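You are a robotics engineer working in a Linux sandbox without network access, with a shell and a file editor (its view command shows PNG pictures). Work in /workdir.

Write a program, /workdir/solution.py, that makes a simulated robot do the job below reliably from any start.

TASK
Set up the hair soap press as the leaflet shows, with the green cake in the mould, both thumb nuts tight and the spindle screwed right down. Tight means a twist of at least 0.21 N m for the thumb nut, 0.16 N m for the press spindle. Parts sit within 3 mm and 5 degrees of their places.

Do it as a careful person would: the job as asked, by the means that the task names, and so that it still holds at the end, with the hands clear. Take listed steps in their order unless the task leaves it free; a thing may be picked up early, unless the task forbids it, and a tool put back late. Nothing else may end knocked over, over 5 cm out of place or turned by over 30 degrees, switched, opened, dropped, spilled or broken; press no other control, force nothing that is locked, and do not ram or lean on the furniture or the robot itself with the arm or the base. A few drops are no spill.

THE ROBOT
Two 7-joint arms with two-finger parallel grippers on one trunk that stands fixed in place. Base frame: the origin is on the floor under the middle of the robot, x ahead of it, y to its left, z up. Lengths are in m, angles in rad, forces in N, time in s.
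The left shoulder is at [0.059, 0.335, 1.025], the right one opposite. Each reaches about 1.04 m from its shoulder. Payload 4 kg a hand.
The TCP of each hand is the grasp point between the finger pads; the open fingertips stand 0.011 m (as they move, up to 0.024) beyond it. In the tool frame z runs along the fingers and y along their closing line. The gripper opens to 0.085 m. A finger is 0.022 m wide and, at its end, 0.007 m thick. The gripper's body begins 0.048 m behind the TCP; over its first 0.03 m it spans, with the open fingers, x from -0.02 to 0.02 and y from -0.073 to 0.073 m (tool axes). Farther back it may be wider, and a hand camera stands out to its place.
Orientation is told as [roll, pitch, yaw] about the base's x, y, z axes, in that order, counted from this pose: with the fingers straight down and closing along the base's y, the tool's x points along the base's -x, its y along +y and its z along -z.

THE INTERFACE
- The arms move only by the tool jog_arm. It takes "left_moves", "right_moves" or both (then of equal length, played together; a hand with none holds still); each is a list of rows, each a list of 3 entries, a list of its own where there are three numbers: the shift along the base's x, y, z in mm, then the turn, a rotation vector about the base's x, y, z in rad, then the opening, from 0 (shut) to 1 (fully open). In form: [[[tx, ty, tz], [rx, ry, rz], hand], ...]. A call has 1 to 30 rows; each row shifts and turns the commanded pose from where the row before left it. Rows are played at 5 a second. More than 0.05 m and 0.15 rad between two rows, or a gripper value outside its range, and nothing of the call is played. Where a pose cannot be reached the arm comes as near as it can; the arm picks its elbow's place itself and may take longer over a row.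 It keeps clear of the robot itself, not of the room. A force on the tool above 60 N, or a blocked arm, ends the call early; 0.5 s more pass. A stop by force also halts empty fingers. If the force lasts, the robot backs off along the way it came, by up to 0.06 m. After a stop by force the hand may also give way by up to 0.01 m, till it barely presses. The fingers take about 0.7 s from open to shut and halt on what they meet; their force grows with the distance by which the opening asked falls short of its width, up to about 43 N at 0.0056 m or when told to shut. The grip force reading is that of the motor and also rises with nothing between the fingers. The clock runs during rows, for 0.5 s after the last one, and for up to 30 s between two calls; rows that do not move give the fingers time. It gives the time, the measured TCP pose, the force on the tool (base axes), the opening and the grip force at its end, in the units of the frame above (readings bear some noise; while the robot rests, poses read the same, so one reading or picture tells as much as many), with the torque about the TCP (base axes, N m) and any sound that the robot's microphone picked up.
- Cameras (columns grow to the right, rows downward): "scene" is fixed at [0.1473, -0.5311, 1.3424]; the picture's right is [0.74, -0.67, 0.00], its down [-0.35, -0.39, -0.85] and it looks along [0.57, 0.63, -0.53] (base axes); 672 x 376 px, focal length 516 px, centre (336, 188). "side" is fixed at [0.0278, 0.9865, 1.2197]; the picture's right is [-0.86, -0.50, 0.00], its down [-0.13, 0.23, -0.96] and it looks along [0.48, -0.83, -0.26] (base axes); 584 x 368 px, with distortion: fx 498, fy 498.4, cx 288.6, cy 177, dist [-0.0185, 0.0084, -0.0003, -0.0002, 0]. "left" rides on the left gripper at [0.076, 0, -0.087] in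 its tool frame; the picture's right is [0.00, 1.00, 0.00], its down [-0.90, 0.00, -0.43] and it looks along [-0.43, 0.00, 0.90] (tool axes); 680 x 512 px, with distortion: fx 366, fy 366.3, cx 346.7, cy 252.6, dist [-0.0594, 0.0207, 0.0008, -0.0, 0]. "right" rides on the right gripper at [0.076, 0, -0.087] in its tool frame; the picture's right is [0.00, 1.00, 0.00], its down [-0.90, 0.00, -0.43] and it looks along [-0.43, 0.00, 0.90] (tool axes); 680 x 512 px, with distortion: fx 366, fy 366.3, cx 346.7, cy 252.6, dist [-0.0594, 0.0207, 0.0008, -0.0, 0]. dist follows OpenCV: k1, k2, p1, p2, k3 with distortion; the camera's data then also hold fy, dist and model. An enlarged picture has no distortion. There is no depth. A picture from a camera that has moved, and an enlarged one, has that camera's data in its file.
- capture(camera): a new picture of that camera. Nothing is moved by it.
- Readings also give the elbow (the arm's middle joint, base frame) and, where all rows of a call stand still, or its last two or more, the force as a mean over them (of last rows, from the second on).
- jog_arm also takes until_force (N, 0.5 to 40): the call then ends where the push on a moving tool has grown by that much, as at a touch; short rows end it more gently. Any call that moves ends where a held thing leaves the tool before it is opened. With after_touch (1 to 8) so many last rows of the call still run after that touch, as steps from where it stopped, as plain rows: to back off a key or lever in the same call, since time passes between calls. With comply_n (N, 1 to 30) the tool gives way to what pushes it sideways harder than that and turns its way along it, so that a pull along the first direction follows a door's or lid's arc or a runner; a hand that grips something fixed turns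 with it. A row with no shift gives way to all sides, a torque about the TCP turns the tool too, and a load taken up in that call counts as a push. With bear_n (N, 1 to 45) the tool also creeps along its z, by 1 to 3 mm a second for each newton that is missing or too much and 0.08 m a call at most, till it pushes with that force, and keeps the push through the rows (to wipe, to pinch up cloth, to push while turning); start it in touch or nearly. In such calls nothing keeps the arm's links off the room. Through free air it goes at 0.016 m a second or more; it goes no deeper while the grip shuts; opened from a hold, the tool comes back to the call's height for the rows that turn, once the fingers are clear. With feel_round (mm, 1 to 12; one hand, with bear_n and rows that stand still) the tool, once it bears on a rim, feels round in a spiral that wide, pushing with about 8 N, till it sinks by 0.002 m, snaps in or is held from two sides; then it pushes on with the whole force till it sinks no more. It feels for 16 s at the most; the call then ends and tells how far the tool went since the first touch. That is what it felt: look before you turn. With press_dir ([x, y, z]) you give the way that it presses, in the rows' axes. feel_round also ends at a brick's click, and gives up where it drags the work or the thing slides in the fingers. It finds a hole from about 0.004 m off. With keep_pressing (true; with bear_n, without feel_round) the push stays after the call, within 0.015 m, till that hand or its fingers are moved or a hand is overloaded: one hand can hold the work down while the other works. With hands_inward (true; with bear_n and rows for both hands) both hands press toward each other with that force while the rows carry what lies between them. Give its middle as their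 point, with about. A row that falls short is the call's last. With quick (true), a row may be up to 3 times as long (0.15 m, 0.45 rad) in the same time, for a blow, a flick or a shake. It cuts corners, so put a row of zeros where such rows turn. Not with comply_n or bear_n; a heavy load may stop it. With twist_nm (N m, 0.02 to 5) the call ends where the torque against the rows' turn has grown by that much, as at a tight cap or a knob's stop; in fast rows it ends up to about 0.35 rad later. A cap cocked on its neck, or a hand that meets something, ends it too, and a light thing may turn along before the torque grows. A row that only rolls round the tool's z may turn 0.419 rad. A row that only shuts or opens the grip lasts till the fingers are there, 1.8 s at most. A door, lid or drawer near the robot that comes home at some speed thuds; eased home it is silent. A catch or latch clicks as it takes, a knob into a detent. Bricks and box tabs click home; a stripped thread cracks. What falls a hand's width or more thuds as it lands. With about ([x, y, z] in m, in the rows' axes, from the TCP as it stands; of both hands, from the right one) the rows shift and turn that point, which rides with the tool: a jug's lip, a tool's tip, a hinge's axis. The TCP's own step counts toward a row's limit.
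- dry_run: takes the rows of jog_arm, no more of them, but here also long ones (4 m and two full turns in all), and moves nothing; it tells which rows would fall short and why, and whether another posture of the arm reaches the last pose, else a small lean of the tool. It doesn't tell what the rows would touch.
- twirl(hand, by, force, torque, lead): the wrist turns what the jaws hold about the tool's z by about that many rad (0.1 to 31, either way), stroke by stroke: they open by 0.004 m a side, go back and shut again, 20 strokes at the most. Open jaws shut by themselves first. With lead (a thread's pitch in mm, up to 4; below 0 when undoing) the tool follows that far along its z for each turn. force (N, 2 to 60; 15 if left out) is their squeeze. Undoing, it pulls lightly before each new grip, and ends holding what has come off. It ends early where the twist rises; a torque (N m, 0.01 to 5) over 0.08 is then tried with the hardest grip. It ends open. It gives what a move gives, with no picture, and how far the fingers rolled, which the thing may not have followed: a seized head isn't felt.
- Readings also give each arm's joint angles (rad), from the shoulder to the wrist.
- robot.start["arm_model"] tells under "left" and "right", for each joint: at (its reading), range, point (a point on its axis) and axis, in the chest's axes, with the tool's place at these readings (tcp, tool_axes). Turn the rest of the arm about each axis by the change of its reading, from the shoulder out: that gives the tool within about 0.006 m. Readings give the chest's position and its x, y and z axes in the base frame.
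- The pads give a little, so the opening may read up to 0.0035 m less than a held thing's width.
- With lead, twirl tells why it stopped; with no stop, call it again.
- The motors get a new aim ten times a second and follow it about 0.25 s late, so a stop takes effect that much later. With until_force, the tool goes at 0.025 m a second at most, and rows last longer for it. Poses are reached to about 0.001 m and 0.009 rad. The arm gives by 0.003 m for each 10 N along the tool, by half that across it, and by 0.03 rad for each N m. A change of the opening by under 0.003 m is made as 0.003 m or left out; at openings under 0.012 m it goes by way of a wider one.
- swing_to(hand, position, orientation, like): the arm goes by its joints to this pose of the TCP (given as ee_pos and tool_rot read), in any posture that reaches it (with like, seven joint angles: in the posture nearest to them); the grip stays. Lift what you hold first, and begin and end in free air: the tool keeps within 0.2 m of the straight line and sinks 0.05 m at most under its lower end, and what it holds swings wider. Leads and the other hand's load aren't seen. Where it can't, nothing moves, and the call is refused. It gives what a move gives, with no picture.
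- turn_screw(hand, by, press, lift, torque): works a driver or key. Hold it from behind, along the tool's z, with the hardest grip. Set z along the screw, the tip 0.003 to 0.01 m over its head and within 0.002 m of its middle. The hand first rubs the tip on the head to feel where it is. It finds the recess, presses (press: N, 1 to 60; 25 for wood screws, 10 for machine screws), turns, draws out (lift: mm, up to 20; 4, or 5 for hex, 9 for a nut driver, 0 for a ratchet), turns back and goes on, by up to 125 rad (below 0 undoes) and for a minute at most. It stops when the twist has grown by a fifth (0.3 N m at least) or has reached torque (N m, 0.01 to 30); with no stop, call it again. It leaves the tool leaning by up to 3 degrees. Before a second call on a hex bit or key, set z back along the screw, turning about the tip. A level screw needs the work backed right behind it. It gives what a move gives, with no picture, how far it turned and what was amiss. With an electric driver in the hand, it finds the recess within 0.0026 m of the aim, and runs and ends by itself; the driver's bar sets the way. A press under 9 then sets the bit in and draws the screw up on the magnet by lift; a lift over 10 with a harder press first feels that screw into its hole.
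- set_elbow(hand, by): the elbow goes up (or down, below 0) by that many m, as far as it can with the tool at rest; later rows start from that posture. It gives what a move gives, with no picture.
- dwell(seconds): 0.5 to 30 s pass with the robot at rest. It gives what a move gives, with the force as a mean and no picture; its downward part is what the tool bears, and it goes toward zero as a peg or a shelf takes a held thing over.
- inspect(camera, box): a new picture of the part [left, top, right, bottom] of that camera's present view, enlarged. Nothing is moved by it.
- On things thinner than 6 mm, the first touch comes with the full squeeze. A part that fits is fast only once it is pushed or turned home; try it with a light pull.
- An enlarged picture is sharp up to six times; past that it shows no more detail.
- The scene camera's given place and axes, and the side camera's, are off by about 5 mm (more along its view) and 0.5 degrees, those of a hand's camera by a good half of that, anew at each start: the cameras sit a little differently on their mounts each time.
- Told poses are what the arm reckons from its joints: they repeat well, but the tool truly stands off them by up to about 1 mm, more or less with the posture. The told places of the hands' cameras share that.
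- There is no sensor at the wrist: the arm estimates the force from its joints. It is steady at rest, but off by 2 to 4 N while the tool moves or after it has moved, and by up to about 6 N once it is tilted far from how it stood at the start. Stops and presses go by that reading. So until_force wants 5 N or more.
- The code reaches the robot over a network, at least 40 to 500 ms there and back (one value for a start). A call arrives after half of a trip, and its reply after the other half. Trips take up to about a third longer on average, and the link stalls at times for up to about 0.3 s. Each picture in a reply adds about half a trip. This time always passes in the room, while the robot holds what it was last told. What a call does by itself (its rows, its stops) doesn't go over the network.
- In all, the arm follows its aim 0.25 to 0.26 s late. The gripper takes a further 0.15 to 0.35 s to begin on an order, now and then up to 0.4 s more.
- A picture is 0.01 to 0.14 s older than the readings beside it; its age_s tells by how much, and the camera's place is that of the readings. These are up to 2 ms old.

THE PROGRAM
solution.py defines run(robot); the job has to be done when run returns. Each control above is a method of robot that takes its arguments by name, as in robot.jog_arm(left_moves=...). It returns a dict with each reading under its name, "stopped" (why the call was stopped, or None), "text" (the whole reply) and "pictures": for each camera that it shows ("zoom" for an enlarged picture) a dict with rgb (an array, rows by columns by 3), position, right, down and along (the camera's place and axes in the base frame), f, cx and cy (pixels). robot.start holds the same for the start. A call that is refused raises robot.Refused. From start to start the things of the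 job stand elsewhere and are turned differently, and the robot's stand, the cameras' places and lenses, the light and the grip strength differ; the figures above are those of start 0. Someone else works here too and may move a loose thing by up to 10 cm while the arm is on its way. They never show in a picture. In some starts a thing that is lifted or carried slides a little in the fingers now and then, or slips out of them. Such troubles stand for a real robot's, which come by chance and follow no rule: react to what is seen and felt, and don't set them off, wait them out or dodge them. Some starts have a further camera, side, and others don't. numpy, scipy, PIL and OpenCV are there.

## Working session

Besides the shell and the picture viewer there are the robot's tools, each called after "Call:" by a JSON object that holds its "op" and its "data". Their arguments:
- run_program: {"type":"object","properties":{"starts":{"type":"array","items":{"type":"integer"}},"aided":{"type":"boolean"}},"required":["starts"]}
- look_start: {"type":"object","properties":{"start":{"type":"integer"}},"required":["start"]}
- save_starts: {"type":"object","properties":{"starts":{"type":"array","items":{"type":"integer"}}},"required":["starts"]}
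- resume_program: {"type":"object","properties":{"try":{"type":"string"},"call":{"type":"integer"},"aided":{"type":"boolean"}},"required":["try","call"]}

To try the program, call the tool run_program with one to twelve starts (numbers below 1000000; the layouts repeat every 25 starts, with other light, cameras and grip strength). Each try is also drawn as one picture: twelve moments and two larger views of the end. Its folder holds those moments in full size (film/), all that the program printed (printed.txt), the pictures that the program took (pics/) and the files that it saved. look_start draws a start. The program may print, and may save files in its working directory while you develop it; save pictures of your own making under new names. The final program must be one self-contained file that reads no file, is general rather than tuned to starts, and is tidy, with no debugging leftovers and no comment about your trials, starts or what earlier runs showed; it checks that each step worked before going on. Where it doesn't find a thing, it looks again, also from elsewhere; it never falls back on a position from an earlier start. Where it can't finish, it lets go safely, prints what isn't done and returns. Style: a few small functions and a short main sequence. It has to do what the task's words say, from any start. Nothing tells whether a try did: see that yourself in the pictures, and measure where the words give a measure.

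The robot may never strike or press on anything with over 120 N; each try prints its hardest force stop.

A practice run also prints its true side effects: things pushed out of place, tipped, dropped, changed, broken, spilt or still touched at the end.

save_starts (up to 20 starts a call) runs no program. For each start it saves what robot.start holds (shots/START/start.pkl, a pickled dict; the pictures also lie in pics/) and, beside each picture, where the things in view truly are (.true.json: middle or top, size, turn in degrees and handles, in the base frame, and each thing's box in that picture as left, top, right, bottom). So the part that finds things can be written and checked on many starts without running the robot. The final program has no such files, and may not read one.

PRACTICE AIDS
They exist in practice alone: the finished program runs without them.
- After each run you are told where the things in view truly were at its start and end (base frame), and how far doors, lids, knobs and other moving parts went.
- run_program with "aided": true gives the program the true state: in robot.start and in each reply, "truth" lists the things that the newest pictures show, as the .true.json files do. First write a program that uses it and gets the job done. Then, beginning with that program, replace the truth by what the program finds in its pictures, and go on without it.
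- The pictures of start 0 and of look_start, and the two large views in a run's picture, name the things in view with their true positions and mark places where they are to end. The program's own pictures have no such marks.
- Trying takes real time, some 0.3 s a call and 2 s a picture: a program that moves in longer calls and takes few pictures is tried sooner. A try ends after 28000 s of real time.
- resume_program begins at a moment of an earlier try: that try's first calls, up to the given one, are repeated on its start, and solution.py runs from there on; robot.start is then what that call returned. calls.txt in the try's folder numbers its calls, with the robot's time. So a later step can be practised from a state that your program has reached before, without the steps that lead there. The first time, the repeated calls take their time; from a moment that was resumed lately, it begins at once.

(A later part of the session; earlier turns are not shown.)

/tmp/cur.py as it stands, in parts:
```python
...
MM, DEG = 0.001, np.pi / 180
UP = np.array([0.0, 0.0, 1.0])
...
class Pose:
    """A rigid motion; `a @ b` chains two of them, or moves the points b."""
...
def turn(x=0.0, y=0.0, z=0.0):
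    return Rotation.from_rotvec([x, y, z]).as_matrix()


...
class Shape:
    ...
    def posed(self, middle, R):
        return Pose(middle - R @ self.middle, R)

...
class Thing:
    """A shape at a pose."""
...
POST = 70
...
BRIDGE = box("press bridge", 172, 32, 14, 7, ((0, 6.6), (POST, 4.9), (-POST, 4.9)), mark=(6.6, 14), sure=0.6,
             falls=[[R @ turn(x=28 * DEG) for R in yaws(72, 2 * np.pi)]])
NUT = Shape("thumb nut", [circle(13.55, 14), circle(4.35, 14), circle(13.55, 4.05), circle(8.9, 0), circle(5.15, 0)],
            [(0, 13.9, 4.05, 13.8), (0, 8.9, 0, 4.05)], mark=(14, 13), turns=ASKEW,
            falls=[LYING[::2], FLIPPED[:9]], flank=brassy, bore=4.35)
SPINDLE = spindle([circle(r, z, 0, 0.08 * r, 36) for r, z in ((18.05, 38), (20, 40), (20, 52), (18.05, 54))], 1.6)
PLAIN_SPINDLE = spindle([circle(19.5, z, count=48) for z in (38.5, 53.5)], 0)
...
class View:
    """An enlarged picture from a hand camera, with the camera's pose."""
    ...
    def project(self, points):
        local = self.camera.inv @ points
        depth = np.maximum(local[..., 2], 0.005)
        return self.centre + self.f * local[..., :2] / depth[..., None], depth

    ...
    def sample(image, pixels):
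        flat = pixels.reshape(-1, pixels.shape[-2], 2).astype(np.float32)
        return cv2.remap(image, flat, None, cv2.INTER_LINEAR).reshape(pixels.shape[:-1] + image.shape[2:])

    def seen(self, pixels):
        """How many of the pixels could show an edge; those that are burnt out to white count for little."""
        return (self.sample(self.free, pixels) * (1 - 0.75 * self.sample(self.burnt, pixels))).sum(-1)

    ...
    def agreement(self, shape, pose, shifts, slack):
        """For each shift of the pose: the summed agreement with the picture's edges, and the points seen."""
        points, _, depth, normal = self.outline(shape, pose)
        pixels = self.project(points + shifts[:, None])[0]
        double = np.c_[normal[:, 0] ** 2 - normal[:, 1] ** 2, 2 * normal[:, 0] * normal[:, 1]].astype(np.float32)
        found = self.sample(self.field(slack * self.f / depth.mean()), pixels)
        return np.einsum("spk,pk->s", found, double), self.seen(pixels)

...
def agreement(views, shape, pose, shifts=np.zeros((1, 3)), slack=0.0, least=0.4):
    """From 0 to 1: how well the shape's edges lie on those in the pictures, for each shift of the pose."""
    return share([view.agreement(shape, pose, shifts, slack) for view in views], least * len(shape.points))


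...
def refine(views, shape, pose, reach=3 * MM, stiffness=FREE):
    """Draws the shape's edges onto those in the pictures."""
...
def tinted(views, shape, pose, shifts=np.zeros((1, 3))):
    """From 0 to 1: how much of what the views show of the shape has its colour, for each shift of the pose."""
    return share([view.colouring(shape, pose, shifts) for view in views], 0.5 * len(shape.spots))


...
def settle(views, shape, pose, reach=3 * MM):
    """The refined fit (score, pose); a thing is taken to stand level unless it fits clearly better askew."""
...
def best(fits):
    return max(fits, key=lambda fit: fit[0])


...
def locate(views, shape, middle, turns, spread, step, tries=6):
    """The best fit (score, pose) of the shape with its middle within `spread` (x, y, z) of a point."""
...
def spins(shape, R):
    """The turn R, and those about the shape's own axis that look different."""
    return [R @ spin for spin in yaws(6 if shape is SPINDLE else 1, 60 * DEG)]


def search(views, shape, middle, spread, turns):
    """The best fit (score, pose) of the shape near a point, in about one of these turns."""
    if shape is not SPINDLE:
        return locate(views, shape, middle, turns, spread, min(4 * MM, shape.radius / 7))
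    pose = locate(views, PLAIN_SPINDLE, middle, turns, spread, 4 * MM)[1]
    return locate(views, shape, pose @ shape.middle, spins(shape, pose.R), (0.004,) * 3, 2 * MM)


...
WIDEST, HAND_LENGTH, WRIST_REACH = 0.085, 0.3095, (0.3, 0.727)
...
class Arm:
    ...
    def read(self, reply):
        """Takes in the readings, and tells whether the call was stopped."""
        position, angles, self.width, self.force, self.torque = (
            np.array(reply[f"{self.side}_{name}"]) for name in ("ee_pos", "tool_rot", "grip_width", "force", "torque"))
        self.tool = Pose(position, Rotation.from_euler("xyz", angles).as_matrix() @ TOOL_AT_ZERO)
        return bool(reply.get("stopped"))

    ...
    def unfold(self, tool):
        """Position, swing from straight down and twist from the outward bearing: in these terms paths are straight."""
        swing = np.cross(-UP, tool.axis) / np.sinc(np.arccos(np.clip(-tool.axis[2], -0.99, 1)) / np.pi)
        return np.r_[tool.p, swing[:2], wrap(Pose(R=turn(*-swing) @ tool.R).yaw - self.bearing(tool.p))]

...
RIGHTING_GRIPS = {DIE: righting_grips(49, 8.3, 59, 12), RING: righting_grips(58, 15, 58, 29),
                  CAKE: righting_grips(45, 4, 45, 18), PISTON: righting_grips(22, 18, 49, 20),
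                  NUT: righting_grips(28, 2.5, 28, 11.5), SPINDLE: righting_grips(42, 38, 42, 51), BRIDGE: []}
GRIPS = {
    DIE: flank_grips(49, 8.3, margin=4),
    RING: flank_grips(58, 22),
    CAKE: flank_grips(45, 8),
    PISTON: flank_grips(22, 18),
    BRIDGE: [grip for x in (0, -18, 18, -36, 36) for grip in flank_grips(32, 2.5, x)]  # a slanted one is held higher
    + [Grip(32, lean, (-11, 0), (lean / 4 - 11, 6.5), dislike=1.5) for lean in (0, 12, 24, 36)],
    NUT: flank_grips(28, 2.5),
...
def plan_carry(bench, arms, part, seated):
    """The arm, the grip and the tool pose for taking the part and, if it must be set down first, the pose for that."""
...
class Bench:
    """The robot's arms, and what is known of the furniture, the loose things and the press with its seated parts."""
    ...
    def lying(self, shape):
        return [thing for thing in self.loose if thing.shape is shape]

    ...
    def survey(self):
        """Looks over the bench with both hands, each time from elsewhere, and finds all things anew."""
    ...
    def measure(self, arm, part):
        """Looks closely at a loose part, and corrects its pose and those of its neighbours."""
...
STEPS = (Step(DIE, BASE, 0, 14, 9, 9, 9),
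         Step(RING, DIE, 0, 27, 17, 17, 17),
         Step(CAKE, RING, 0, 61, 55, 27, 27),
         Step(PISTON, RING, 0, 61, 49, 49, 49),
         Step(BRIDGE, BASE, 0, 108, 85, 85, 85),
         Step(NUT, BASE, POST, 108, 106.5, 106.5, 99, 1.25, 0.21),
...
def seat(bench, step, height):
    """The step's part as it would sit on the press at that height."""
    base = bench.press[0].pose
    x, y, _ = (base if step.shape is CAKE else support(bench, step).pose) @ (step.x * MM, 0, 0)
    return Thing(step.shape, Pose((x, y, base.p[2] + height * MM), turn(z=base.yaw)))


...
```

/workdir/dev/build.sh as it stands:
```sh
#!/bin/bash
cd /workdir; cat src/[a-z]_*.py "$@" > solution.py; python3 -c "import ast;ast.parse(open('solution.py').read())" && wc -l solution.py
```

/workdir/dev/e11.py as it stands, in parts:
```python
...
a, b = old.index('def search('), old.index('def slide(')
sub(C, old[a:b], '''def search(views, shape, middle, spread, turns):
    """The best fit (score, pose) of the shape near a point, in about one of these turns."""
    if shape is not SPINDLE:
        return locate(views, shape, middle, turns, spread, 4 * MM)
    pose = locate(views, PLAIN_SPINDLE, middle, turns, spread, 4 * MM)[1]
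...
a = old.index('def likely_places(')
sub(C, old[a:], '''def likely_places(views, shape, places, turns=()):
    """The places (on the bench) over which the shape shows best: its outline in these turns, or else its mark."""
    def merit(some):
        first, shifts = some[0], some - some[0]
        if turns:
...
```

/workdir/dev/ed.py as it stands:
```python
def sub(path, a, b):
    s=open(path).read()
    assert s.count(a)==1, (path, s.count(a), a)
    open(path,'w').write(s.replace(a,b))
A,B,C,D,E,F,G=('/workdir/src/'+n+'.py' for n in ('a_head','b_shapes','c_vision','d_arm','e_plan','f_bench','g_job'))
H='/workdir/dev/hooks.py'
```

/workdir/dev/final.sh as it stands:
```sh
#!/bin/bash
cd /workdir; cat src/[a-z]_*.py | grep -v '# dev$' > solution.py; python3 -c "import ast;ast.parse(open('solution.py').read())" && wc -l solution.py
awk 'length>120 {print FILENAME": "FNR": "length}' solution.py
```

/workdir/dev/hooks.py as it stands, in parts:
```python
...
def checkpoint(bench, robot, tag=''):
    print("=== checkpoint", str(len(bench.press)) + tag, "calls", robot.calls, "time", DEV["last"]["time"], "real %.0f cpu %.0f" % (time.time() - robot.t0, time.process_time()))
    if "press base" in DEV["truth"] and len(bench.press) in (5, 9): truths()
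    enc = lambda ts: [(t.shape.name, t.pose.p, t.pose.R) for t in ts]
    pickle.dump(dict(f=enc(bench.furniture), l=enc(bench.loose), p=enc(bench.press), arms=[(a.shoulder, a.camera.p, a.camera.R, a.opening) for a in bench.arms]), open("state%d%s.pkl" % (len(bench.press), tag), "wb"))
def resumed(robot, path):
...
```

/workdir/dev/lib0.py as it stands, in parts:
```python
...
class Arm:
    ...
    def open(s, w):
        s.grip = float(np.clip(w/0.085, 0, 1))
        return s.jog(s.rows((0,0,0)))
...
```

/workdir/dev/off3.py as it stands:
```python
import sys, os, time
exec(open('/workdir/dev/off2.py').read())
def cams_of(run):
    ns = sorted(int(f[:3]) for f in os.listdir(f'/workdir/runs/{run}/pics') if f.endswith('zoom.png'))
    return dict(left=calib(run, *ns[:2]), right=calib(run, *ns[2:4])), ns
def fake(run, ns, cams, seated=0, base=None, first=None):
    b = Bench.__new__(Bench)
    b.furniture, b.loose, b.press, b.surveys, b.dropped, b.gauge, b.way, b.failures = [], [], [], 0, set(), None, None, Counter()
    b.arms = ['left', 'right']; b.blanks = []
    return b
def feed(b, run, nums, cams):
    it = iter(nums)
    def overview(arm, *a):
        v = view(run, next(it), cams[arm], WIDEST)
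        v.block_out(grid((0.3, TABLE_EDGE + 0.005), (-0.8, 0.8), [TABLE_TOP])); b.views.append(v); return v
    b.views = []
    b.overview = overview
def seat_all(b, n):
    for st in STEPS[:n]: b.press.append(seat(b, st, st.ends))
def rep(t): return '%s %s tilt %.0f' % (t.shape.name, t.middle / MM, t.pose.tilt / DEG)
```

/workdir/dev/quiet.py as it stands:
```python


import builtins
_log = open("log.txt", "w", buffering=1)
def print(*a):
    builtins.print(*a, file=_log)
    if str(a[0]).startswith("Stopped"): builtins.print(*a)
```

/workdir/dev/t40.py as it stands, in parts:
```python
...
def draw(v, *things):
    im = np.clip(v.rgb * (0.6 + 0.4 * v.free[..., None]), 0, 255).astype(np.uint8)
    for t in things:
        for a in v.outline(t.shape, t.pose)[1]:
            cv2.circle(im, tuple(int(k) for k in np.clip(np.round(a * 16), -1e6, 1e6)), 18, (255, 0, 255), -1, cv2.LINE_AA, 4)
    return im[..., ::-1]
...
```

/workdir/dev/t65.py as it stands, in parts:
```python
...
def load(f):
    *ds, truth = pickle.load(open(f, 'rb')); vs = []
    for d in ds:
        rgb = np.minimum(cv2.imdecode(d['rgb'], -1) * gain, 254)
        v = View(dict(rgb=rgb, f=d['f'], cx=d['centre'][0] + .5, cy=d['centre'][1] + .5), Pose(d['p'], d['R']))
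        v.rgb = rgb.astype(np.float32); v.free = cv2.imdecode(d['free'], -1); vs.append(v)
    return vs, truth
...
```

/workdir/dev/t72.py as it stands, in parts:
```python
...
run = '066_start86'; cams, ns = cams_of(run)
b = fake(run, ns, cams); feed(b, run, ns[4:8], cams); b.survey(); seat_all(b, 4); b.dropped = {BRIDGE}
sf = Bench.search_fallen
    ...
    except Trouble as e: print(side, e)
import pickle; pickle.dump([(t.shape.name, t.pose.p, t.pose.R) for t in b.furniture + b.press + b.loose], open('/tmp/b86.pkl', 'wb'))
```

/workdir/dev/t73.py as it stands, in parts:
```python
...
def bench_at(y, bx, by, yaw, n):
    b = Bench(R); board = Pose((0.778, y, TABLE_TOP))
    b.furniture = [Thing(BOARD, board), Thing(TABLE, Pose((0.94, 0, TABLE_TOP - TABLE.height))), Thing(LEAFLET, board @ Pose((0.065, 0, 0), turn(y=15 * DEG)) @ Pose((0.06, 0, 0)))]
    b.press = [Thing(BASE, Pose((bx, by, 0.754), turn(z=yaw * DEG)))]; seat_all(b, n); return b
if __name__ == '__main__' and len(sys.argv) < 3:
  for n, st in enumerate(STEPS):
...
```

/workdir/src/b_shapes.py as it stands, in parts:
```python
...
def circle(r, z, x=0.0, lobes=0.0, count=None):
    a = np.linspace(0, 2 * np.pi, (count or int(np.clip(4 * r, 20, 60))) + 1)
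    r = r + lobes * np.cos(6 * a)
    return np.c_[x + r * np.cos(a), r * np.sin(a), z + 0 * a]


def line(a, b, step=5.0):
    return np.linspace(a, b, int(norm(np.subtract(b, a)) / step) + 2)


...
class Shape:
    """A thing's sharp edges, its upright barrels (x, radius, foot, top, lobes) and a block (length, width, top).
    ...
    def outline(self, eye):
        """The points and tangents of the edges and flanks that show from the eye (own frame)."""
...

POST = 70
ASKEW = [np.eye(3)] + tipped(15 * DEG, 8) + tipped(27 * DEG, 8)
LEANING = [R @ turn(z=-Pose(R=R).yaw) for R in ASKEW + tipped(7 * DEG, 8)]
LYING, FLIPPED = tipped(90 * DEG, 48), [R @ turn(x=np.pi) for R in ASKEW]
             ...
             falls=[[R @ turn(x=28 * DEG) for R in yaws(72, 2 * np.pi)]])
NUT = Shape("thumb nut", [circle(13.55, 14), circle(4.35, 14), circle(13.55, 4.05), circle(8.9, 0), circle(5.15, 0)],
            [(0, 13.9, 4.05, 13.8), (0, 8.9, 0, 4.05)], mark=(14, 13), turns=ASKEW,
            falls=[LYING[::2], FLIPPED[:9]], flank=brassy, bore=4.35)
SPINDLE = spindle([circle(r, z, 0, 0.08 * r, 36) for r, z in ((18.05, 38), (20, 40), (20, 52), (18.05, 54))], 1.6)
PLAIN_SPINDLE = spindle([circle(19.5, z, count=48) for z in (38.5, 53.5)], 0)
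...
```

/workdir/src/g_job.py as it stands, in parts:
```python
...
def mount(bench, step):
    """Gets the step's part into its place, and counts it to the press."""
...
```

```bash
cd /workdir; cat > dev/e72.py <<'EOF'
from ed import *
sub(C, '''    if shape is not SPINDLE:
        return locate(views, shape, middle, turns, spread, min(4 * MM, shape.radius / 7))
    pose = locate(views, PLAIN_SPINDLE, middle, turns, spread, 4 * MM)[1]
    return locate(views, shape, pose @ shape.middle, spins(shape, pose.R), (0.004,) * 3, 2 * MM)
''', '''    if shape is SPINDLE:
        pose = locate(views, PLAIN_SPINDLE, middle, turns, spread, 4 * MM)[1]
        return locate(views, shape, pose @ shape.middle, spins(shape, pose.R), (0.004,) * 3, 2 * MM)
    score, pose = locate(views, shape, middle, turns, spread, min(4 * MM, shape.radius / 7))
    doubts = (POST, -POST) if shape is BRIDGE and score < 0.6 else ()  # one of its holes looks like another
    return best([(score, pose)] + [settle(views, shape, pose @ Pose((x * MM, 0, 0))) for x in doubts])
''')
sub(E, "(lean / 4 - 11, 6.5), dislike=1.5)", "(lean / 4 - 11, 7.5), dislike=1.5)")
EOF
cd dev; PYTHONPATH=. python3 e72.py; cd ..; cat src/[a-z]_*.py | grep -v '# dev$' > /tmp/cur.py
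cat > dev/t74.py <<'EOF'
exec(open('/workdir/dev/t73.py').read().split("if __name__")[0])
import pickle
S = {s.name: s for s in list(globals().values()) if isinstance(s, Shape) and s is not PLAIN_SPINDLE}
ts = [Thing(S[n], Pose(p, R_)) for n, p, R_ in pickle.load(open('/tmp/b86.pkl', 'rb'))]
b = Bench(R); b.furniture, b.press, b.loose = ts[:3], ts[3:8], ts[8:]
part = b.lying(BRIDGE)[0]; print(rep(part), b.furniture[0].pose.p, [t.shape.name for t in b.press])
p0 = part.pose
for dz in (0, -0.0015, 0.0015):
    part.pose = p0 + UP * dz
    try:
        arm, grip, take, aside = plan_carry(b, b.arms, part, seat(b, STEPS[4], 85))
        print(dz, arm.side, GRIPS[BRIDGE].index(grip), take.p, arm.unfold(take)[3:] / DEG, aside)
    except Trouble as e: print(dz, e)
b = bench_at(-0.07, 0.745, -0.081, 111, 6)
for yaw in (90, -90):
    part = Thing(NUT, NUT.posed(np.array([0.552, -0.328, 0.759]), turn(z=yaw * DEG) @ turn(y=90 * DEG))); b.loose = [part]
    try:
        arm, grip, take, aside = plan_carry(b, b.arms, part, seat(b, STEPS[6], 106.5))
        print(yaw, arm.side, (GRIPS[NUT] + RIGHTING_GRIPS[NUT]).index(grip), take.p, arm.unfold(take)[3:] / DEG, aside and (aside @ grip.pose.inv).tilt / DEG)
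    except Trouble as e: print(yaw, e)
EOF
cat > dev/mkstate.py <<'EOF'
exec(open('/workdir/dev/off3.py').read())
import pickle
old = pickle.load(open('/workdir/runs/065_start83/state5.pkl', 'rb'))
for run, n in (('066_start85', 6), ('066_start86', 4), ('066_start94', 1)):
    cams, ns = cams_of(run)
    b = fake(run, ns, cams); feed(b, run, ns[4:8], cams); b.survey(); seat_all(b, n)
    for p in b.press[1:]: b.loose.remove(b.lying(p.shape)[0])
    enc = lambda ts: [(t.shape.name, t.pose.p, t.pose.R) for t in ts]
    pickle.dump(dict(f=enc(b.furniture), l=enc(b.loose), p=enc(b.press), arms=[(a[0], cams[s].p, cams[s].R, WIDEST) for a, s in zip(old['arms'], ('left', 'right'))]), open(f'/workdir/dev/s{run[-2:]}.pkl', 'wb'))
    print(run, b.furniture[0].pose.p, b.press[0].pose.p)
EOF
export OMP_NUM_THREADS=1; (python3 dev/mkstate.py /tmp/cur.py > /tmp/a2 2>&1 & python3 dev/t74.py /tmp/cur.py > /tmp/a1 2>&1; wait); cat /tmp/a1 /tmp/a2; ls dev/res*.py dev/r_*.py 2>/dev/null | tail -3; awk '$2>1150 && $2<1300 {printf "%s:%s:%s ", $1,$2,substr($4,1,3)} END {print ""}' runs/066_start85/calls.txt
```

```text
press bridge [529.87   0.44 761.  ] tilt 37 [0.8  0.04 0.74] ['press base', 'flower die', 'mould ring', 'soap cake', 'press piston']
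0 left 28 [0.51 0.01 0.78] [-39.86 -29.93 -68.57] None
-0.0015 left 28 [0.51 0.01 0.78] [-39.86 -29.93 -68.57] None
0.0015 left 28 [0.51 0.01 0.78] [-39.86 -29.93 -68.57] None
90 right 19 [ 0.55 -0.33  0.78] [ 0.   -0.   89.94] 89.99999999999999
-90 right 7 [ 0.55 -0.35  0.77] [ 30.     0.   -88.84] 0.0
066_start85 [ 0.78 -0.07  0.74] [ 0.75 -0.08  0.75]
066_start86 [0.8  0.04 0.74] [0.73 0.04 0.75]
066_start94 [ 0.79 -0.09  0.74] [ 0.73 -0.09  0.75]
471:1150.1:swi 472:1150.1:ins 473:1151.2:jog 474:1154.3:swi 475:1154.4:ins 476:1185.4:jog 477:1188.8:swi 478:1191.8:jog 479:1191.8:ins 480:1194.4:jog 481:1194.5:ins 482:1204.4:jog 483:1204.5:ins 484:1207.5:jog 485:1207.5:ins 486:1210.7:jog 487:1214.9:swi 488:1215.0:ins 489:1216.0:jog 490:1220.8:swi 491:1220.8:ins 492:1221.8:jog 493:1226.0:swi 494:1226.1:ins 495:1227.1:jog 496:1231.3:swi 497:1231.3:ins 498:1262.3:jog 499:1265.2:swi 500:1267.5:jog 501:1267.6:ins 502:1270.0:jog 503:1270.1:ins 504:1276.7:jog 505:1276.8:ins 506:1279.4:jog 507:1279.4:ins 508:1281.5:jog 509:1285.3:swi 510:1285.4:ins 511:1286.4:jog 512:1290.3:swi 513:1290.3:ins 514:1291.3:jog 515:1295.6:swi 516:1295.7:ins 517:1296.7:jog 518:1299.9:swi 519:1299.9:ins 
```

```bash
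cd /workdir; cat > dev/r86.py <<'EOF'


def run(robot):
    bench, robot = resumed(robot, "/workdir/dev/s86.pkl")
    bench.dropped = {BRIDGE}
    bench.survey()
    try:
        mount(bench, STEPS[4])
    except Trouble as e:
        print("Stopped", e)
    checkpoint(bench, robot)
EOF
sed -e 's/s86/s85/; s/{BRIDGE}/{BRIDGE, NUT}/; s/STEPS\[4\]/STEPS[6]/' dev/r86.py > dev/r85.py; dev/build.sh dev/hooks.py dev/quiet.py dev/r86.py
```

```text
1427 solution.py
```

Call:
{"op": "resume_program", "data": {"try": "066_start86", "call": 156, "aided": true}}

```text
start 86: the program ran to its end; ended at 448 s after 40 calls; force stops 0; side effects: none; picture: runs/067_start86/film.png
truly, at the start (base frame, m): press base middle [0.732, 0.044, 0.808], turned -92.0 degrees; flower die middle [0.596, 0.216, 0.763], turned 3.0 degrees; mould ring middle [0.743, 0.199, 0.776], turned -92.0 degrees; soap cake middle [0.743, 0.272, 0.765], turned -72.0 degrees; press piston middle [0.596, 0.287, 0.77], turned -8.0 degrees; press bridge middle [0.541, 0.003, 0.761], turned -94.0 degrees; thumb nut middle [0.594, -0.095, 0.761], turned -65.0 degrees; thumb nut middle [0.677, -0.175, 0.761], turned -32.0 degrees; press spindle middle [0.769, -0.25, 0.759], turned -94.0 degrees; shampoo bar middle [0.638, -0.29, 0.755], turned -94.0 degrees; parts stand middle [0.746, -0.137, 0.766], turned -92.0 degrees; green mailer left inner wall middle [0.658, -0.401, 0.746], turned to 0.0 degrees (shut 90.0, open 0.0); hair oil carton middle [0.758, -0.29, 0.756], turned -90.0 degrees; green mailer left wall top middle [0.658, -0.435, 0.746], turned to 0.0 degrees (shut 90.0, open 0.0); green mailer left front ear middle [0.572, -0.48, 0.746], turned to -0.0 degrees (shut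 90.0, open 0.0); green mailer left outer wall middle [0.658, -0.47, 0.746], turned to -0.0 degrees (shut 90.0, open 0.0)
truly, at the end (base frame, m): press base middle [0.732, 0.044, 0.808], turned -92.0 degrees; flower die middle [0.733, 0.044, 0.772], turned -24.0 degrees; mould ring middle [0.734, 0.044, 0.793], turned -125.0 degrees; soap cake middle [0.731, 0.044, 0.792], turned -86.0 degrees; press piston middle [0.734, 0.044, 0.819], turned -29.0 degrees; press bridge middle [0.732, 0.044, 0.846], turned -91.0 degrees; thumb nut middle [0.594, -0.095, 0.761], turned -65.0 degrees; thumb nut middle [0.677, -0.175, 0.761], turned -32.0 degrees; press spindle middle [0.769, -0.25, 0.759], turned -94.0 degrees; work board middle [0.797, 0.042, 0.749], turned -92.0 degrees; parts stand middle [0.746, -0.137, 0.766], turned -92.0 degrees; leaflet middle [0.961, 0.036, 0.887], turned -92.0 degrees; green mailer left front ear middle [0.572, -0.48, 0.746], turned to -0.0 degrees (shut 90.0, open 0.0); green mailer front wall middle [0.57, -0.6, 0.746], turned to 0.0 degrees (shut 90.0, open 0.0); green mailer left outer wall middle [0.658, -0.47, 0.746], turned to -0.0 degrees (shut 90.0, open 0.0); green mailer left wall top middle [0.658, -0.435, 0.746], turned to 0.0 degrees (shut 90.0, open 0.0)
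truly, parts that move: green mailer left inner wall turns from 90 (shut) to 0 (open) degrees: 0 at the start, 0 to 0 on the way, 0 at the end; green mailer left wall top turns from 90 (shut) to 0 (open) degrees: 0 at the start, 0 to 0 on the way, 0 at the end; green mailer left front ear turns from 90 (shut) to 0 (open) degrees: -0 at the start, -0 to -0 on the way, -0 at the end; green mailer left outer wall turns from 90 (shut) to 0 (open) degrees: -0 at the start, -0 to -0 on the way, -0 at the end; green mailer front wall turns from 90 (shut) to 0 (open) degrees: 0 at the start, 0 to 0 on the way, 0 at the end; green mailer left back ear turns from 90 (shut) to 0 (open) degrees: 0 at the start, 0 to 0 on the way, 0 at the end
```

```bash
cd /workdir; cut -c1-160 runs/067_start86/log.txt | grep -v "^survey"; dev/build.sh dev/hooks.py dev/quiet.py dev/r85.py
```

```text
measure press bridge 0.89 [528   3 760] tilt 36.1 err [ 0.9 -0.2 -0. ] tilt 37
plan press bridge cost 4.55 left grip 28 lean 36 tilt 36 -> 0 [-39.62 -29.74 -68.42] [-35.98   1.15 -69.07] [0.73 0.04 0.84]
base press base 0.49 [733  44 808] tilt 0.0 err [ 0.8 -0.1  0.2] tilt 0 rel [-0.1  1.1  0.2] yaw -0.14
again 1.00 press bridge 0.83 [527   3 760] tilt 36.1 err [ 0.1 -0.3 -0. ] tilt 37 rel [ 0.1 -0.7  0.5] yaw -0.32
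width 0.0319 tool error [ 0.64 -1.06  0.79] grip 32.7
back [0. 0. 0.]
put cost 0.49 [-35.98   1.23 -69.09]
load load 0.81 shift [0.03 0.09 1.95] tilt [-0.08  0.13 -0.05] width 0.0319  TRUE [0.64 0.25 0.18] tilt 1 vs 0.2
near press base 0.60 [732  44 808] tilt 0.0 err [0.2 0.2 0.2] tilt 0 rel [0.3 0.6 0. ] yaw 0.56
put cost 0.36 [-35.86   0.62 -68.34]
PUT False [-0.26 -0.25 -1.29] [-0.3 -2.5 -5. ]
base press base 0.36 [733  44 808] tilt 0.0 err [ 1.  -0.3 -0.2] tilt 0 rel [-0.5 -0.8 -0.4] yaw -0.63
ON PRESS press bridge 0.83 [733  44 845] tilt 0.0 err [ 0.7  0.1 -0.7] tilt 0 rel [ 0.4  0.3 84.4] yaw 0.55
=== checkpoint 6 calls 40 time 447.6 real 125 cpu 76
1427 solution.py
```

Call:
{"op": "resume_program", "data": {"try": "066_start85", "call": 475, "aided": true}}

```text
start 85: the program ran to its end; ended at 1977 s after 262 calls; force stops 0; side effects: none; picture: runs/068_start85/film.png
truly, at the start (base frame, m): press base middle [0.745, -0.081, 0.808], turned 111.0 degrees; flower die middle [0.612, 0.031, 0.763], turned 2.0 degrees; mould ring middle [0.725, 0.089, 0.776], turned -90.0 degrees; soap cake middle [0.614, 0.157, 0.765], turned -94.0 degrees; press piston middle [0.736, 0.197, 0.767], turned 129.0 degrees; press bridge middle [0.563, -0.112, 0.761], turned -89.0 degrees; thumb nut middle [0.643, -0.23, 0.761], turned 69.0 degrees; thumb nut middle [0.553, -0.311, 0.761], turned -113.0 degrees; press spindle middle [0.738, -0.246, 0.788], turned -90.0 degrees; shampoo bar middle [0.638, -0.39, 0.755], turned -94.0 degrees; parts stand middle [0.738, -0.246, 0.766], turned -90.0 degrees
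truly, at the end (base frame, m): press base middle [0.745, -0.081, 0.808], turned 111.0 degrees; flower die middle [0.746, -0.081, 0.772], turned -7.0 degrees; mould ring middle [0.746, -0.081, 0.793], turned -99.0 degrees; soap cake middle [0.743, -0.082, 0.792], turned -113.0 degrees; press piston middle [0.746, -0.081, 0.819], turned 110.0 degrees; press bridge middle [0.745, -0.081, 0.846], turned -69.0 degrees; thumb nut middle [0.72, -0.015, 0.86], turned 53.0 degrees; thumb nut middle [0.77, -0.146, 0.867], turned -22.0 degrees; press spindle middle [0.738, -0.246, 0.788], turned -90.0 degrees; work board middle [0.784, -0.066, 0.749], turned -90.0 degrees; leaflet middle [0.948, -0.067, 0.887], turned -90.0 degrees; parts stand middle [0.738, -0.246, 0.766], turned -90.0 degrees; hair oil carton middle [0.758, -0.385, 0.756], turned -94.0 degrees; shampoo bar middle [0.638, -0.39, 0.755], turned -94.0 degrees
truly, parts that move: green mailer left inner wall turns from 90 (shut) to 0 (open) degrees: 0 at the start, 0 to 0 on the way, 0 at the end; green mailer left front ear turns from 90 (shut) to 0 (open) degrees: -0 at the start, -0 to -0 on the way, -0 at the end; green mailer left wall top turns from 90 (shut) to 0 (open) degrees: 0 at the start, 0 to 0 on the way, 0 at the end; green mailer left outer wall turns from 90 (shut) to 0 (open) degrees: -0 at the start, -0 to -0 on the way, -0 at the end; green mailer front wall turns from 90 (shut) to 0 (open) degrees: 0 at the start, 0 to 0 on the way, 0 at the end; green mailer left back ear turns from 90 (shut) to 0 (open) degrees: 0 at the start, 0 to 0 on the way, 0 at the end
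```

```bash
cd /workdir; cut -c1-160 runs/068_start85/log.txt | grep -vE "^survey (press base|parts|shampoo|hair|press spindle)|^base" | head -90
```

```text
survey thumb nut 0.47 [ 553 -327  762] tilt 180.0 err [0.5 0.5 2.7] tilt 90
measure thumb nut 0.30 [ 554 -331  750] tilt 0.0 err [ 1.6 -3.3 -8.8] tilt 90
Trouble: the thumb nut is not where it was.
ON PRESS thumb nut 0.26 [ 769 -147  856] tilt 15.3 err [  48.9 -132.3   -4.2] tilt 0 rel [-72.6   3.   95. ] yaw 1.48
Trouble: the thumb nut is not on the press.
survey thumb nut 0.49 [ 552 -329  755] tilt 163.7 err [ 0.2 -1.5 -3.6] tilt 90
measure thumb nut 0.27 [ 546 -328  754] tilt 88.6 err [-6.4  0.2 -5.3] tilt 90
Trouble: the thumb nut is not where it was.
ON PRESS thumb nut 0.22 [ 780 -156  895] tilt 26.4 err [  60.2 -141.5   35.4] tilt 0 rel [-84.8  -2.2 134.2] yaw 8.28
Trouble: the thumb nut is not on the press.
survey thumb nut 0.47 [ 552 -328  760] tilt 180.0 err [ 0.5 -0.4  1.4] tilt 90
measure thumb nut 0.28 [ 553 -329  762] tilt 167.8 err [ 0.7 -0.5  2.6] tilt 90
Trouble: the thumb nut is not where it was.
ON PRESS thumb nut 0.26 [ 768 -147  858] tilt 25.9 err [  48.1 -132.3   -2. ] tilt 0 rel [-73.6   4.3  97.4] yaw 1.11
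Trouble: the thumb nut is not on the press.
survey thumb nut 0.62 [ 553 -327  755] tilt 17.0 err [ 1.   0.6 -3.6] tilt 90
measure thumb nut 0.27 [ 546 -329  755] tilt 88.6 err [-6.2 -1.  -4.3] tilt 90
Trouble: the thumb nut is not where it was.
ON PRESS thumb nut 0.20 [ 777 -155  900] tilt 29.5 err [  56.6 -140.1   40.4] tilt 0 rel [-81.7   1.1 139.7] yaw 5.39
Trouble: the thumb nut is not on the press.
survey thumb nut 0.48 [ 552 -328  761] tilt 180.0 err [0.3 0.1 1.9] tilt 90
measure thumb nut 0.28 [ 557 -328  761] tilt 164.6 err [ 4.6 -0.4  2.1] tilt 90
Trouble: the thumb nut is not where it was.
ON PRESS thumb nut 0.26 [ 769 -147  856] tilt 15.2 err [  48.8 -132.2   -4.1] tilt 0 rel [-72.6   3.   95.1] yaw 1.45
Trouble: the thumb nut is not on the press.
survey thumb nut 0.50 [ 552 -329  757] tilt 164.3 err [ 0.2 -0.8 -2. ] tilt 90
measure thumb nut 0.26 [ 546 -328  753] tilt 88.6 err [-6.5  0.3 -5.6] tilt 90
Trouble: the thumb nut is not where it was.
ON PRESS thumb nut 0.21 [ 779 -157  896] tilt 26.0 err [  58.7 -141.7   36.4] tilt 0 rel [-84.1  -0.5 135.5] yaw 8.82
Trouble: the thumb nut is not on the press.
survey thumb nut 0.47 [ 553 -327  762] tilt 180.0 err [0.9 0.6 2.9] tilt 90
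measure thumb nut 0.28 [ 553 -328  754] tilt 167.5 err [ 1.3  0.3 -4.7] tilt 90
Trouble: the thumb nut is not where it was.
ON PRESS thumb nut 0.23 [ 768 -148  858] tilt 26.8 err [  48.3 -132.7   -1.7] tilt 0 rel [-73.8   4.2  97.5] yaw 2.83
Trouble: the thumb nut is not on the press.
survey thumb nut 0.48 [ 553 -329  757] tilt 163.5 err [ 0.9 -1.  -2.4] tilt 90
measure thumb nut 0.24 [ 556 -327  768] tilt 26.7 err [4.  0.5 8.8] tilt 90
Trouble: the thumb nut is not where it was.
ON PRESS thumb nut 0.21 [ 779 -156  896] tilt 25.8 err [  59.4 -141.4   36.2] tilt 0 rel [-84.6  -1.9 135.5] yaw 9.96
Trouble: the thumb nut is not on the press.
survey thumb nut 0.48 [ 553 -328  761] tilt 180.0 err [ 0.6 -0.1  2.4] tilt 90
measure thumb nut 0.47 [ 552 -328  757] tilt 91.3 err [ 0.   0.1 -1.8] tilt 90
plan thumb nut cost 1.84 right grip 7 lean 60 tilt 91 -> 0 [ 31.34  -0.29 -89.27] [ 38.57 -45.96  -2.92] [0.57 0.15 0.75]
again 1.00 thumb nut 0.52 [ 552 -328  759] tilt 91.3 err [ 0.2 -0.3 -0.3] tilt 90 rel [-0.   0.3  0.4] yaw 0.01
width 0.0281 tool error [0.74 0.3  1.35] grip 34.1
back [0. 0. 0.]
DOWN False [-1.14  0.27 -0.21] [-0.4  0.1  1.7]
ON PRESS thumb nut 0.26 [ 769 -147  856] tilt 15.5 err [  48.8 -132.4   -4.4] tilt 0 rel [-72.6   2.6  94.9] yaw 2.91
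Trouble: the thumb nut is not on the press.
survey thumb nut 0.93 [575 147 760] tilt 0.0 err [ 0.9 -0.4 -0.5] tilt 0
measure thumb nut 0.93 [575 146 761] tilt 0.0 err [ 1.  -0.6 -0.4] tilt 0
plan thumb nut cost 0.37 right grip 1 lean 12 tilt 0 -> 0 [ 8.43 -8.54  1.8 ] [  2.45 -11.75  -2.99] [ 0.77 -0.15  0.86]
measure thumb nut 1.02 [574 147 761] tilt 0.0 err [ 0.4 -0.  -0.4] tilt 0
plan thumb nut cost 0.38 right grip 1 lean 12 tilt 0 -> 0 [ 8.86 -8.1   4.68] [  2.45 -11.75  -2.99] [ 0.77 -0.15  0.86]
again 1.00 thumb nut 0.58 [575 147 761] tilt 0.0 err [ 0.6 -0.1 -0. ] tilt 0 rel [-0.2  0.  -0. ] yaw 0.04
width 0.0276 tool error [ 0.84 -0.05  0.27] grip 33.6
back [0. 0. 0.]
put cost 0.14 [  2.29 -11.78  -3.78]
load load 0.53 shift [ 0.61  0.   -0.17] tilt [0.11 0.2  0.02] width 0.0276  TRUE [ 0.18 -0.41 -0.28] tilt 0 vs 0.2
near press base 0.81 [746 -81 808] tilt 0.0 err [0.6 0.1 0.2] tilt 0 rel [-0.2 -0.1  0. ] yaw 0.11
put cost 0.17 [  2.15 -11.61  -3.71]
PUT False [-0.04  0.26 -0.16] [-0.1 -0.3  3.1]
ON PRESS thumb nut 0.71 [ 770 -146  867] tilt 0.0 err [0.3 0.2 0.2] tilt 0 rel [-69.8  -0.5 105.5] yaw 0.10
=== checkpoint 8 calls 262 time 1976.7 real 1042 cpu 614
```

```bash
cd /workdir; dev/final.sh; cp solution.py /tmp/cur.py; ls runs/068_start85/k*measure.pkl | head -4; cat > dev/t75.py <<'EOF'
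exec(open('/workdir/dev/off3.py').read())
import pickle, glob
def load(f):
    *ds, truth = pickle.load(open(f, 'rb')); vs = []
    for d in ds:
        v = View.__new__(View); v.rgb = cv2.imdecode(d['rgb'], 1).astype(np.float32); v.free = cv2.imdecode(d['free'], 0)
        v.camera, v.f, v.centre = Pose(d['p'], d['R']), d['f'], d['centre']; v.burnt = cv2.erode(np.uint8(v.rgb.min(2) > 245), np.ones((5, 5)))
        v.usual, v.fields, v.screens = np.median(v.rgb[..., 1]), {}, []; vs.append(v)
    return vs
fs = sorted(glob.glob('/workdir/runs/068_start85/k*measure.pkl'))[:2]
ims = []
for f in fs:
    vs = load(f); true = NUT.posed(np.array([0.552, -0.328, 0.7585]), turn(z=-90 * DEG) @ turn(y=90 * DEG))
    p = refine(vs, NUT, true, 2 * MM)
    print('agree %.2f tint %.2f' % (agreement(vs, NUT, p)[0], tinted(vs, NUT, p)[0]), p @ NUT.middle / MM, p.axis)
    for v in vs:
        px = v.project(p @ NUT.spots)[0]; print(v.sample(v.rgb, px).round().tolist())
        c = v.project(p @ NUT.middle)[0].astype(int); im = draw(v, Thing(NUT, p)); raw = np.uint8(v.rgb)[..., ::-1]
        ims.append(np.vstack([cv2.resize(cv2.getRectSubPix(np.ascontiguousarray(k), (150, 150), tuple(map(float, c))), (300, 300)) for k in (raw, im)]))
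cv2.imwrite('/tmp/n.png', np.hstack(ims))
EOF
OMP_NUM_THREADS=1 timeout 60 python3 dev/t75.py /tmp/cur.py
```

```text
1275 solution.py
runs/068_start85/k001_measure.pkl
runs/068_start85/k006_measure.pkl
runs/068_start85/k011_measure.pkl
runs/068_start85/k016_measure.pkl
agree 0.45 tint 0.92 [ 552.97 -328.37  760.  ] [-0.01 -1.   -0.  ]
[[175.0, 136.0, 50.0], [178.0, 138.0, 51.0], [199.0, 176.0, 111.0], [153.0, 118.0, 34.0], [181.0, 147.0, 57.0], [167.0, 137.0, 64.0]]
[[112.0, 78.0, 19.0], [113.0, 80.0, 21.0], [126.0, 92.0, 25.0], [142.0, 107.0, 33.0], [165.0, 134.0, 54.0], [187.0, 148.0, 60.0]]
agree 0.53 tint 0.92 [ 552.77 -328.26  759.54] [-0.   -1.    0.01]
[[173.0, 134.0, 48.0], [175.0, 135.0, 49.0], [199.0, 177.0, 113.0], [142.0, 108.0, 31.0], [164.0, 129.0, 45.0], [171.0, 141.0, 66.0]]
[[109.0, 76.0, 19.0], [128.0, 94.0, 31.0], [177.0, 142.0, 58.0], [167.0, 137.0, 52.0], [120.0, 87.0, 24.0], [105.0, 74.0, 17.0]]
```

View /tmp/n.png

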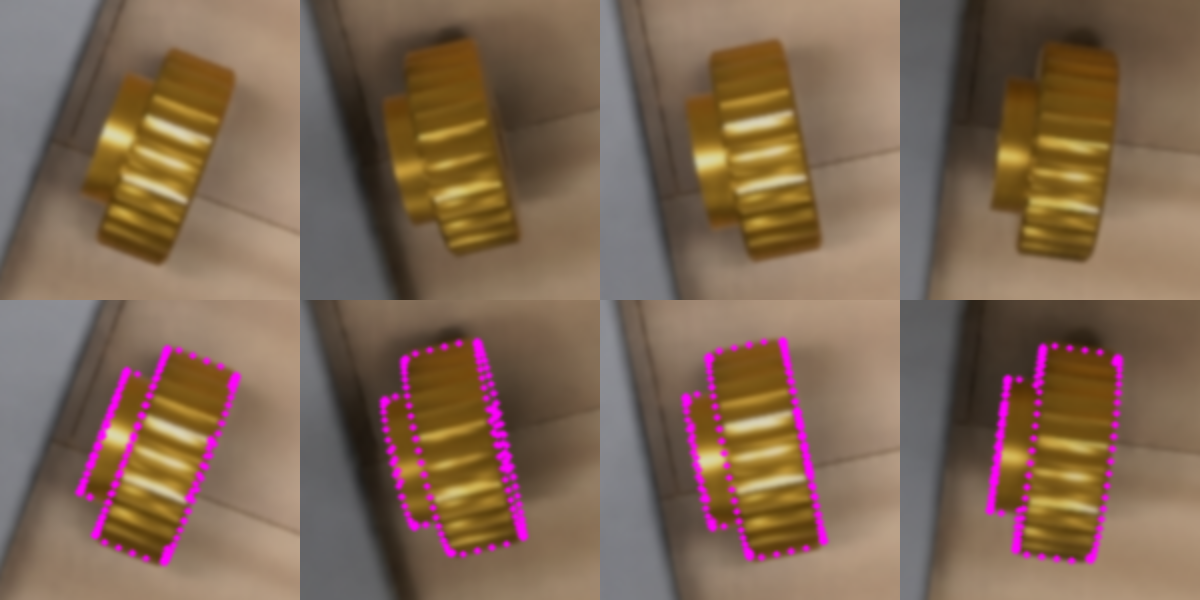

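```bash
cd /workdir; cp -r src /tmp/src_v6a; cat > dev/e73.py <<'EOF'
from ed import *
sub(B, '''POST = 70
''', '''def nut(knurl):
    rims = [circle(13.55, 14), circle(4.35, 14), circle(13.55, 4.05), circle(8.9, 0), circle(5.15, 0)]
    return Shape("thumb nut", rims + knurl, [(0, 13.9, 4.05, 13.8), (0, 8.9, 0, 4.05)], mark=(14, 13), turns=ASKEW,
                 falls=[LYING[::2], FLIPPED[:9]], flank=brassy, bore=4.35)


POST = 70
''')
sub(B, '''NUT = Shape("thumb nut", [circle(13.55, 14), circle(4.35, 14), circle(13.55, 4.05), circle(8.9, 0), circle(5.15, 0)],
            [(0, 13.9, 4.05, 13.8), (0, 8.9, 0, 4.05)], mark=(14, 13), turns=ASKEW,
            falls=[LYING[::2], FLIPPED[:9]], flank=brassy, bore=4.35)
''', '''NUT = nut([])
KNURLED_NUT = nut([line(foot, foot + 8 * UP, 2) for foot in circle(13.9, 5, count=30)[1:]])
''')
sub(C, '''    score, pose = locate(views, shape, middle, turns, spread, min(4 * MM, shape.radius / 7))
''', '''    if shape is NUT and abs(turns[-1][2, 2]) < 0.5:  # from the side it shows mostly its knurl
        return settle(views, shape, locate(views, KNURLED_NUT, middle, turns, spread, 2 * MM)[1], 2 * MM)
    score, pose = locate(views, shape, middle, turns, spread, min(4 * MM, shape.radius / 7))
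''')
EOF
cd dev; PYTHONPATH=. python3 e73.py; cd ..; cat src/[a-z]_*.py | grep -v '# dev$' > /tmp/cur2.py
cat > dev/t76.py <<'EOF'
exec(open('/workdir/dev/t75.py').read().split("fs = sorted")[0])
fs = sorted(glob.glob('/workdir/runs/068_start85/k*measure.pkl'))[int(sys.argv[2])::2][:3]
for f in fs:
    vs = load(f); t0 = time.time()
    for turns in (NUT.falls[0], NUT.falls[1]):
        s, p = search(vs, NUT, np.array([0.553, -0.327, 0.762]), (0.02, 0.02, 0.012), turns)
        print(f[-16:], '%.2f' % s, p @ NUT.middle / MM, p.axis, 'seen', sum(v.seen(v.outline(NUT, p)[1]) for v in vs), '%.0f s' % (time.time() - t0), flush=True)
EOF
export OMP_NUM_THREADS=1; (timeout 50 python3 dev/t76.py /tmp/cur2.py 0 > /tmp/a0 2>&1 & timeout 50 python3 dev/t76.py /tmp/cur2.py 1 > /tmp/a1 2>&1; wait); cat /tmp/a0 /tmp/a1
```

```text
k001_measure.pkl 0.42 [ 552.98 -328.37  760.28] [-0.01 -1.   -0.  ] seen 305.0 4 s
k001_measure.pkl 0.22 [ 557.35 -329.01  764.53] [-0.25  0.12 -0.96] seen 281.0 5 s
k011_measure.pkl 0.40 [ 552.82 -328.22  760.38] [-0.   -1.   -0.01] seen 309.0 4 s
k011_measure.pkl 0.24 [ 553.12 -328.85  764.09] [ 0.21  0.16 -0.97] seen 296.0 5 s
k021_measure.pkl 0.42 [ 551.94 -327.76  756.61] [-0.01 -1.   -0.03] seen 291.0 4 s
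k021_measure.pkl 0.22 [ 552.97 -329.01  762.01] [ 0.26  0.09 -0.96] seen 296.0 5 s
k006_measure.pkl 0.46 [ 552.79 -328.27  759.63] [-0.   -1.    0.01] seen 289.0 4 s
k006_measure.pkl 0.18 [ 553.62 -328.75  768.64] [ 0.3   0.07 -0.95] seen 296.0 5 s
k016_measure.pkl 0.44 [ 552.97 -328.16  759.14] [-0. -1. -0.] seen 318.0 4 s
k016_measure.pkl 0.18 [ 553.94 -329.36  768.81] [ 0.31  0.08 -0.95] seen 295.0 5 s
k026_measure.pkl 0.46 [ 552.7  -328.25  759.98] [ 0.   -1.    0.02] seen 291.0 4 s
k026_measure.pkl 0.21 [ 553.56 -328.84  769.69] [ 0.3   0.12 -0.95] seen 295.0 5 s
```

```bash
cd /workdir; dev/final.sh; cp solution.py dev/final_v6.py; grep -nE "note\(|log\(|show\(|keep\(|DEV|truth|open\(" solution.py | head; python3 -m pyflakes solution.py 2>/dev/null | head
```

```text
1282 solution.py
```

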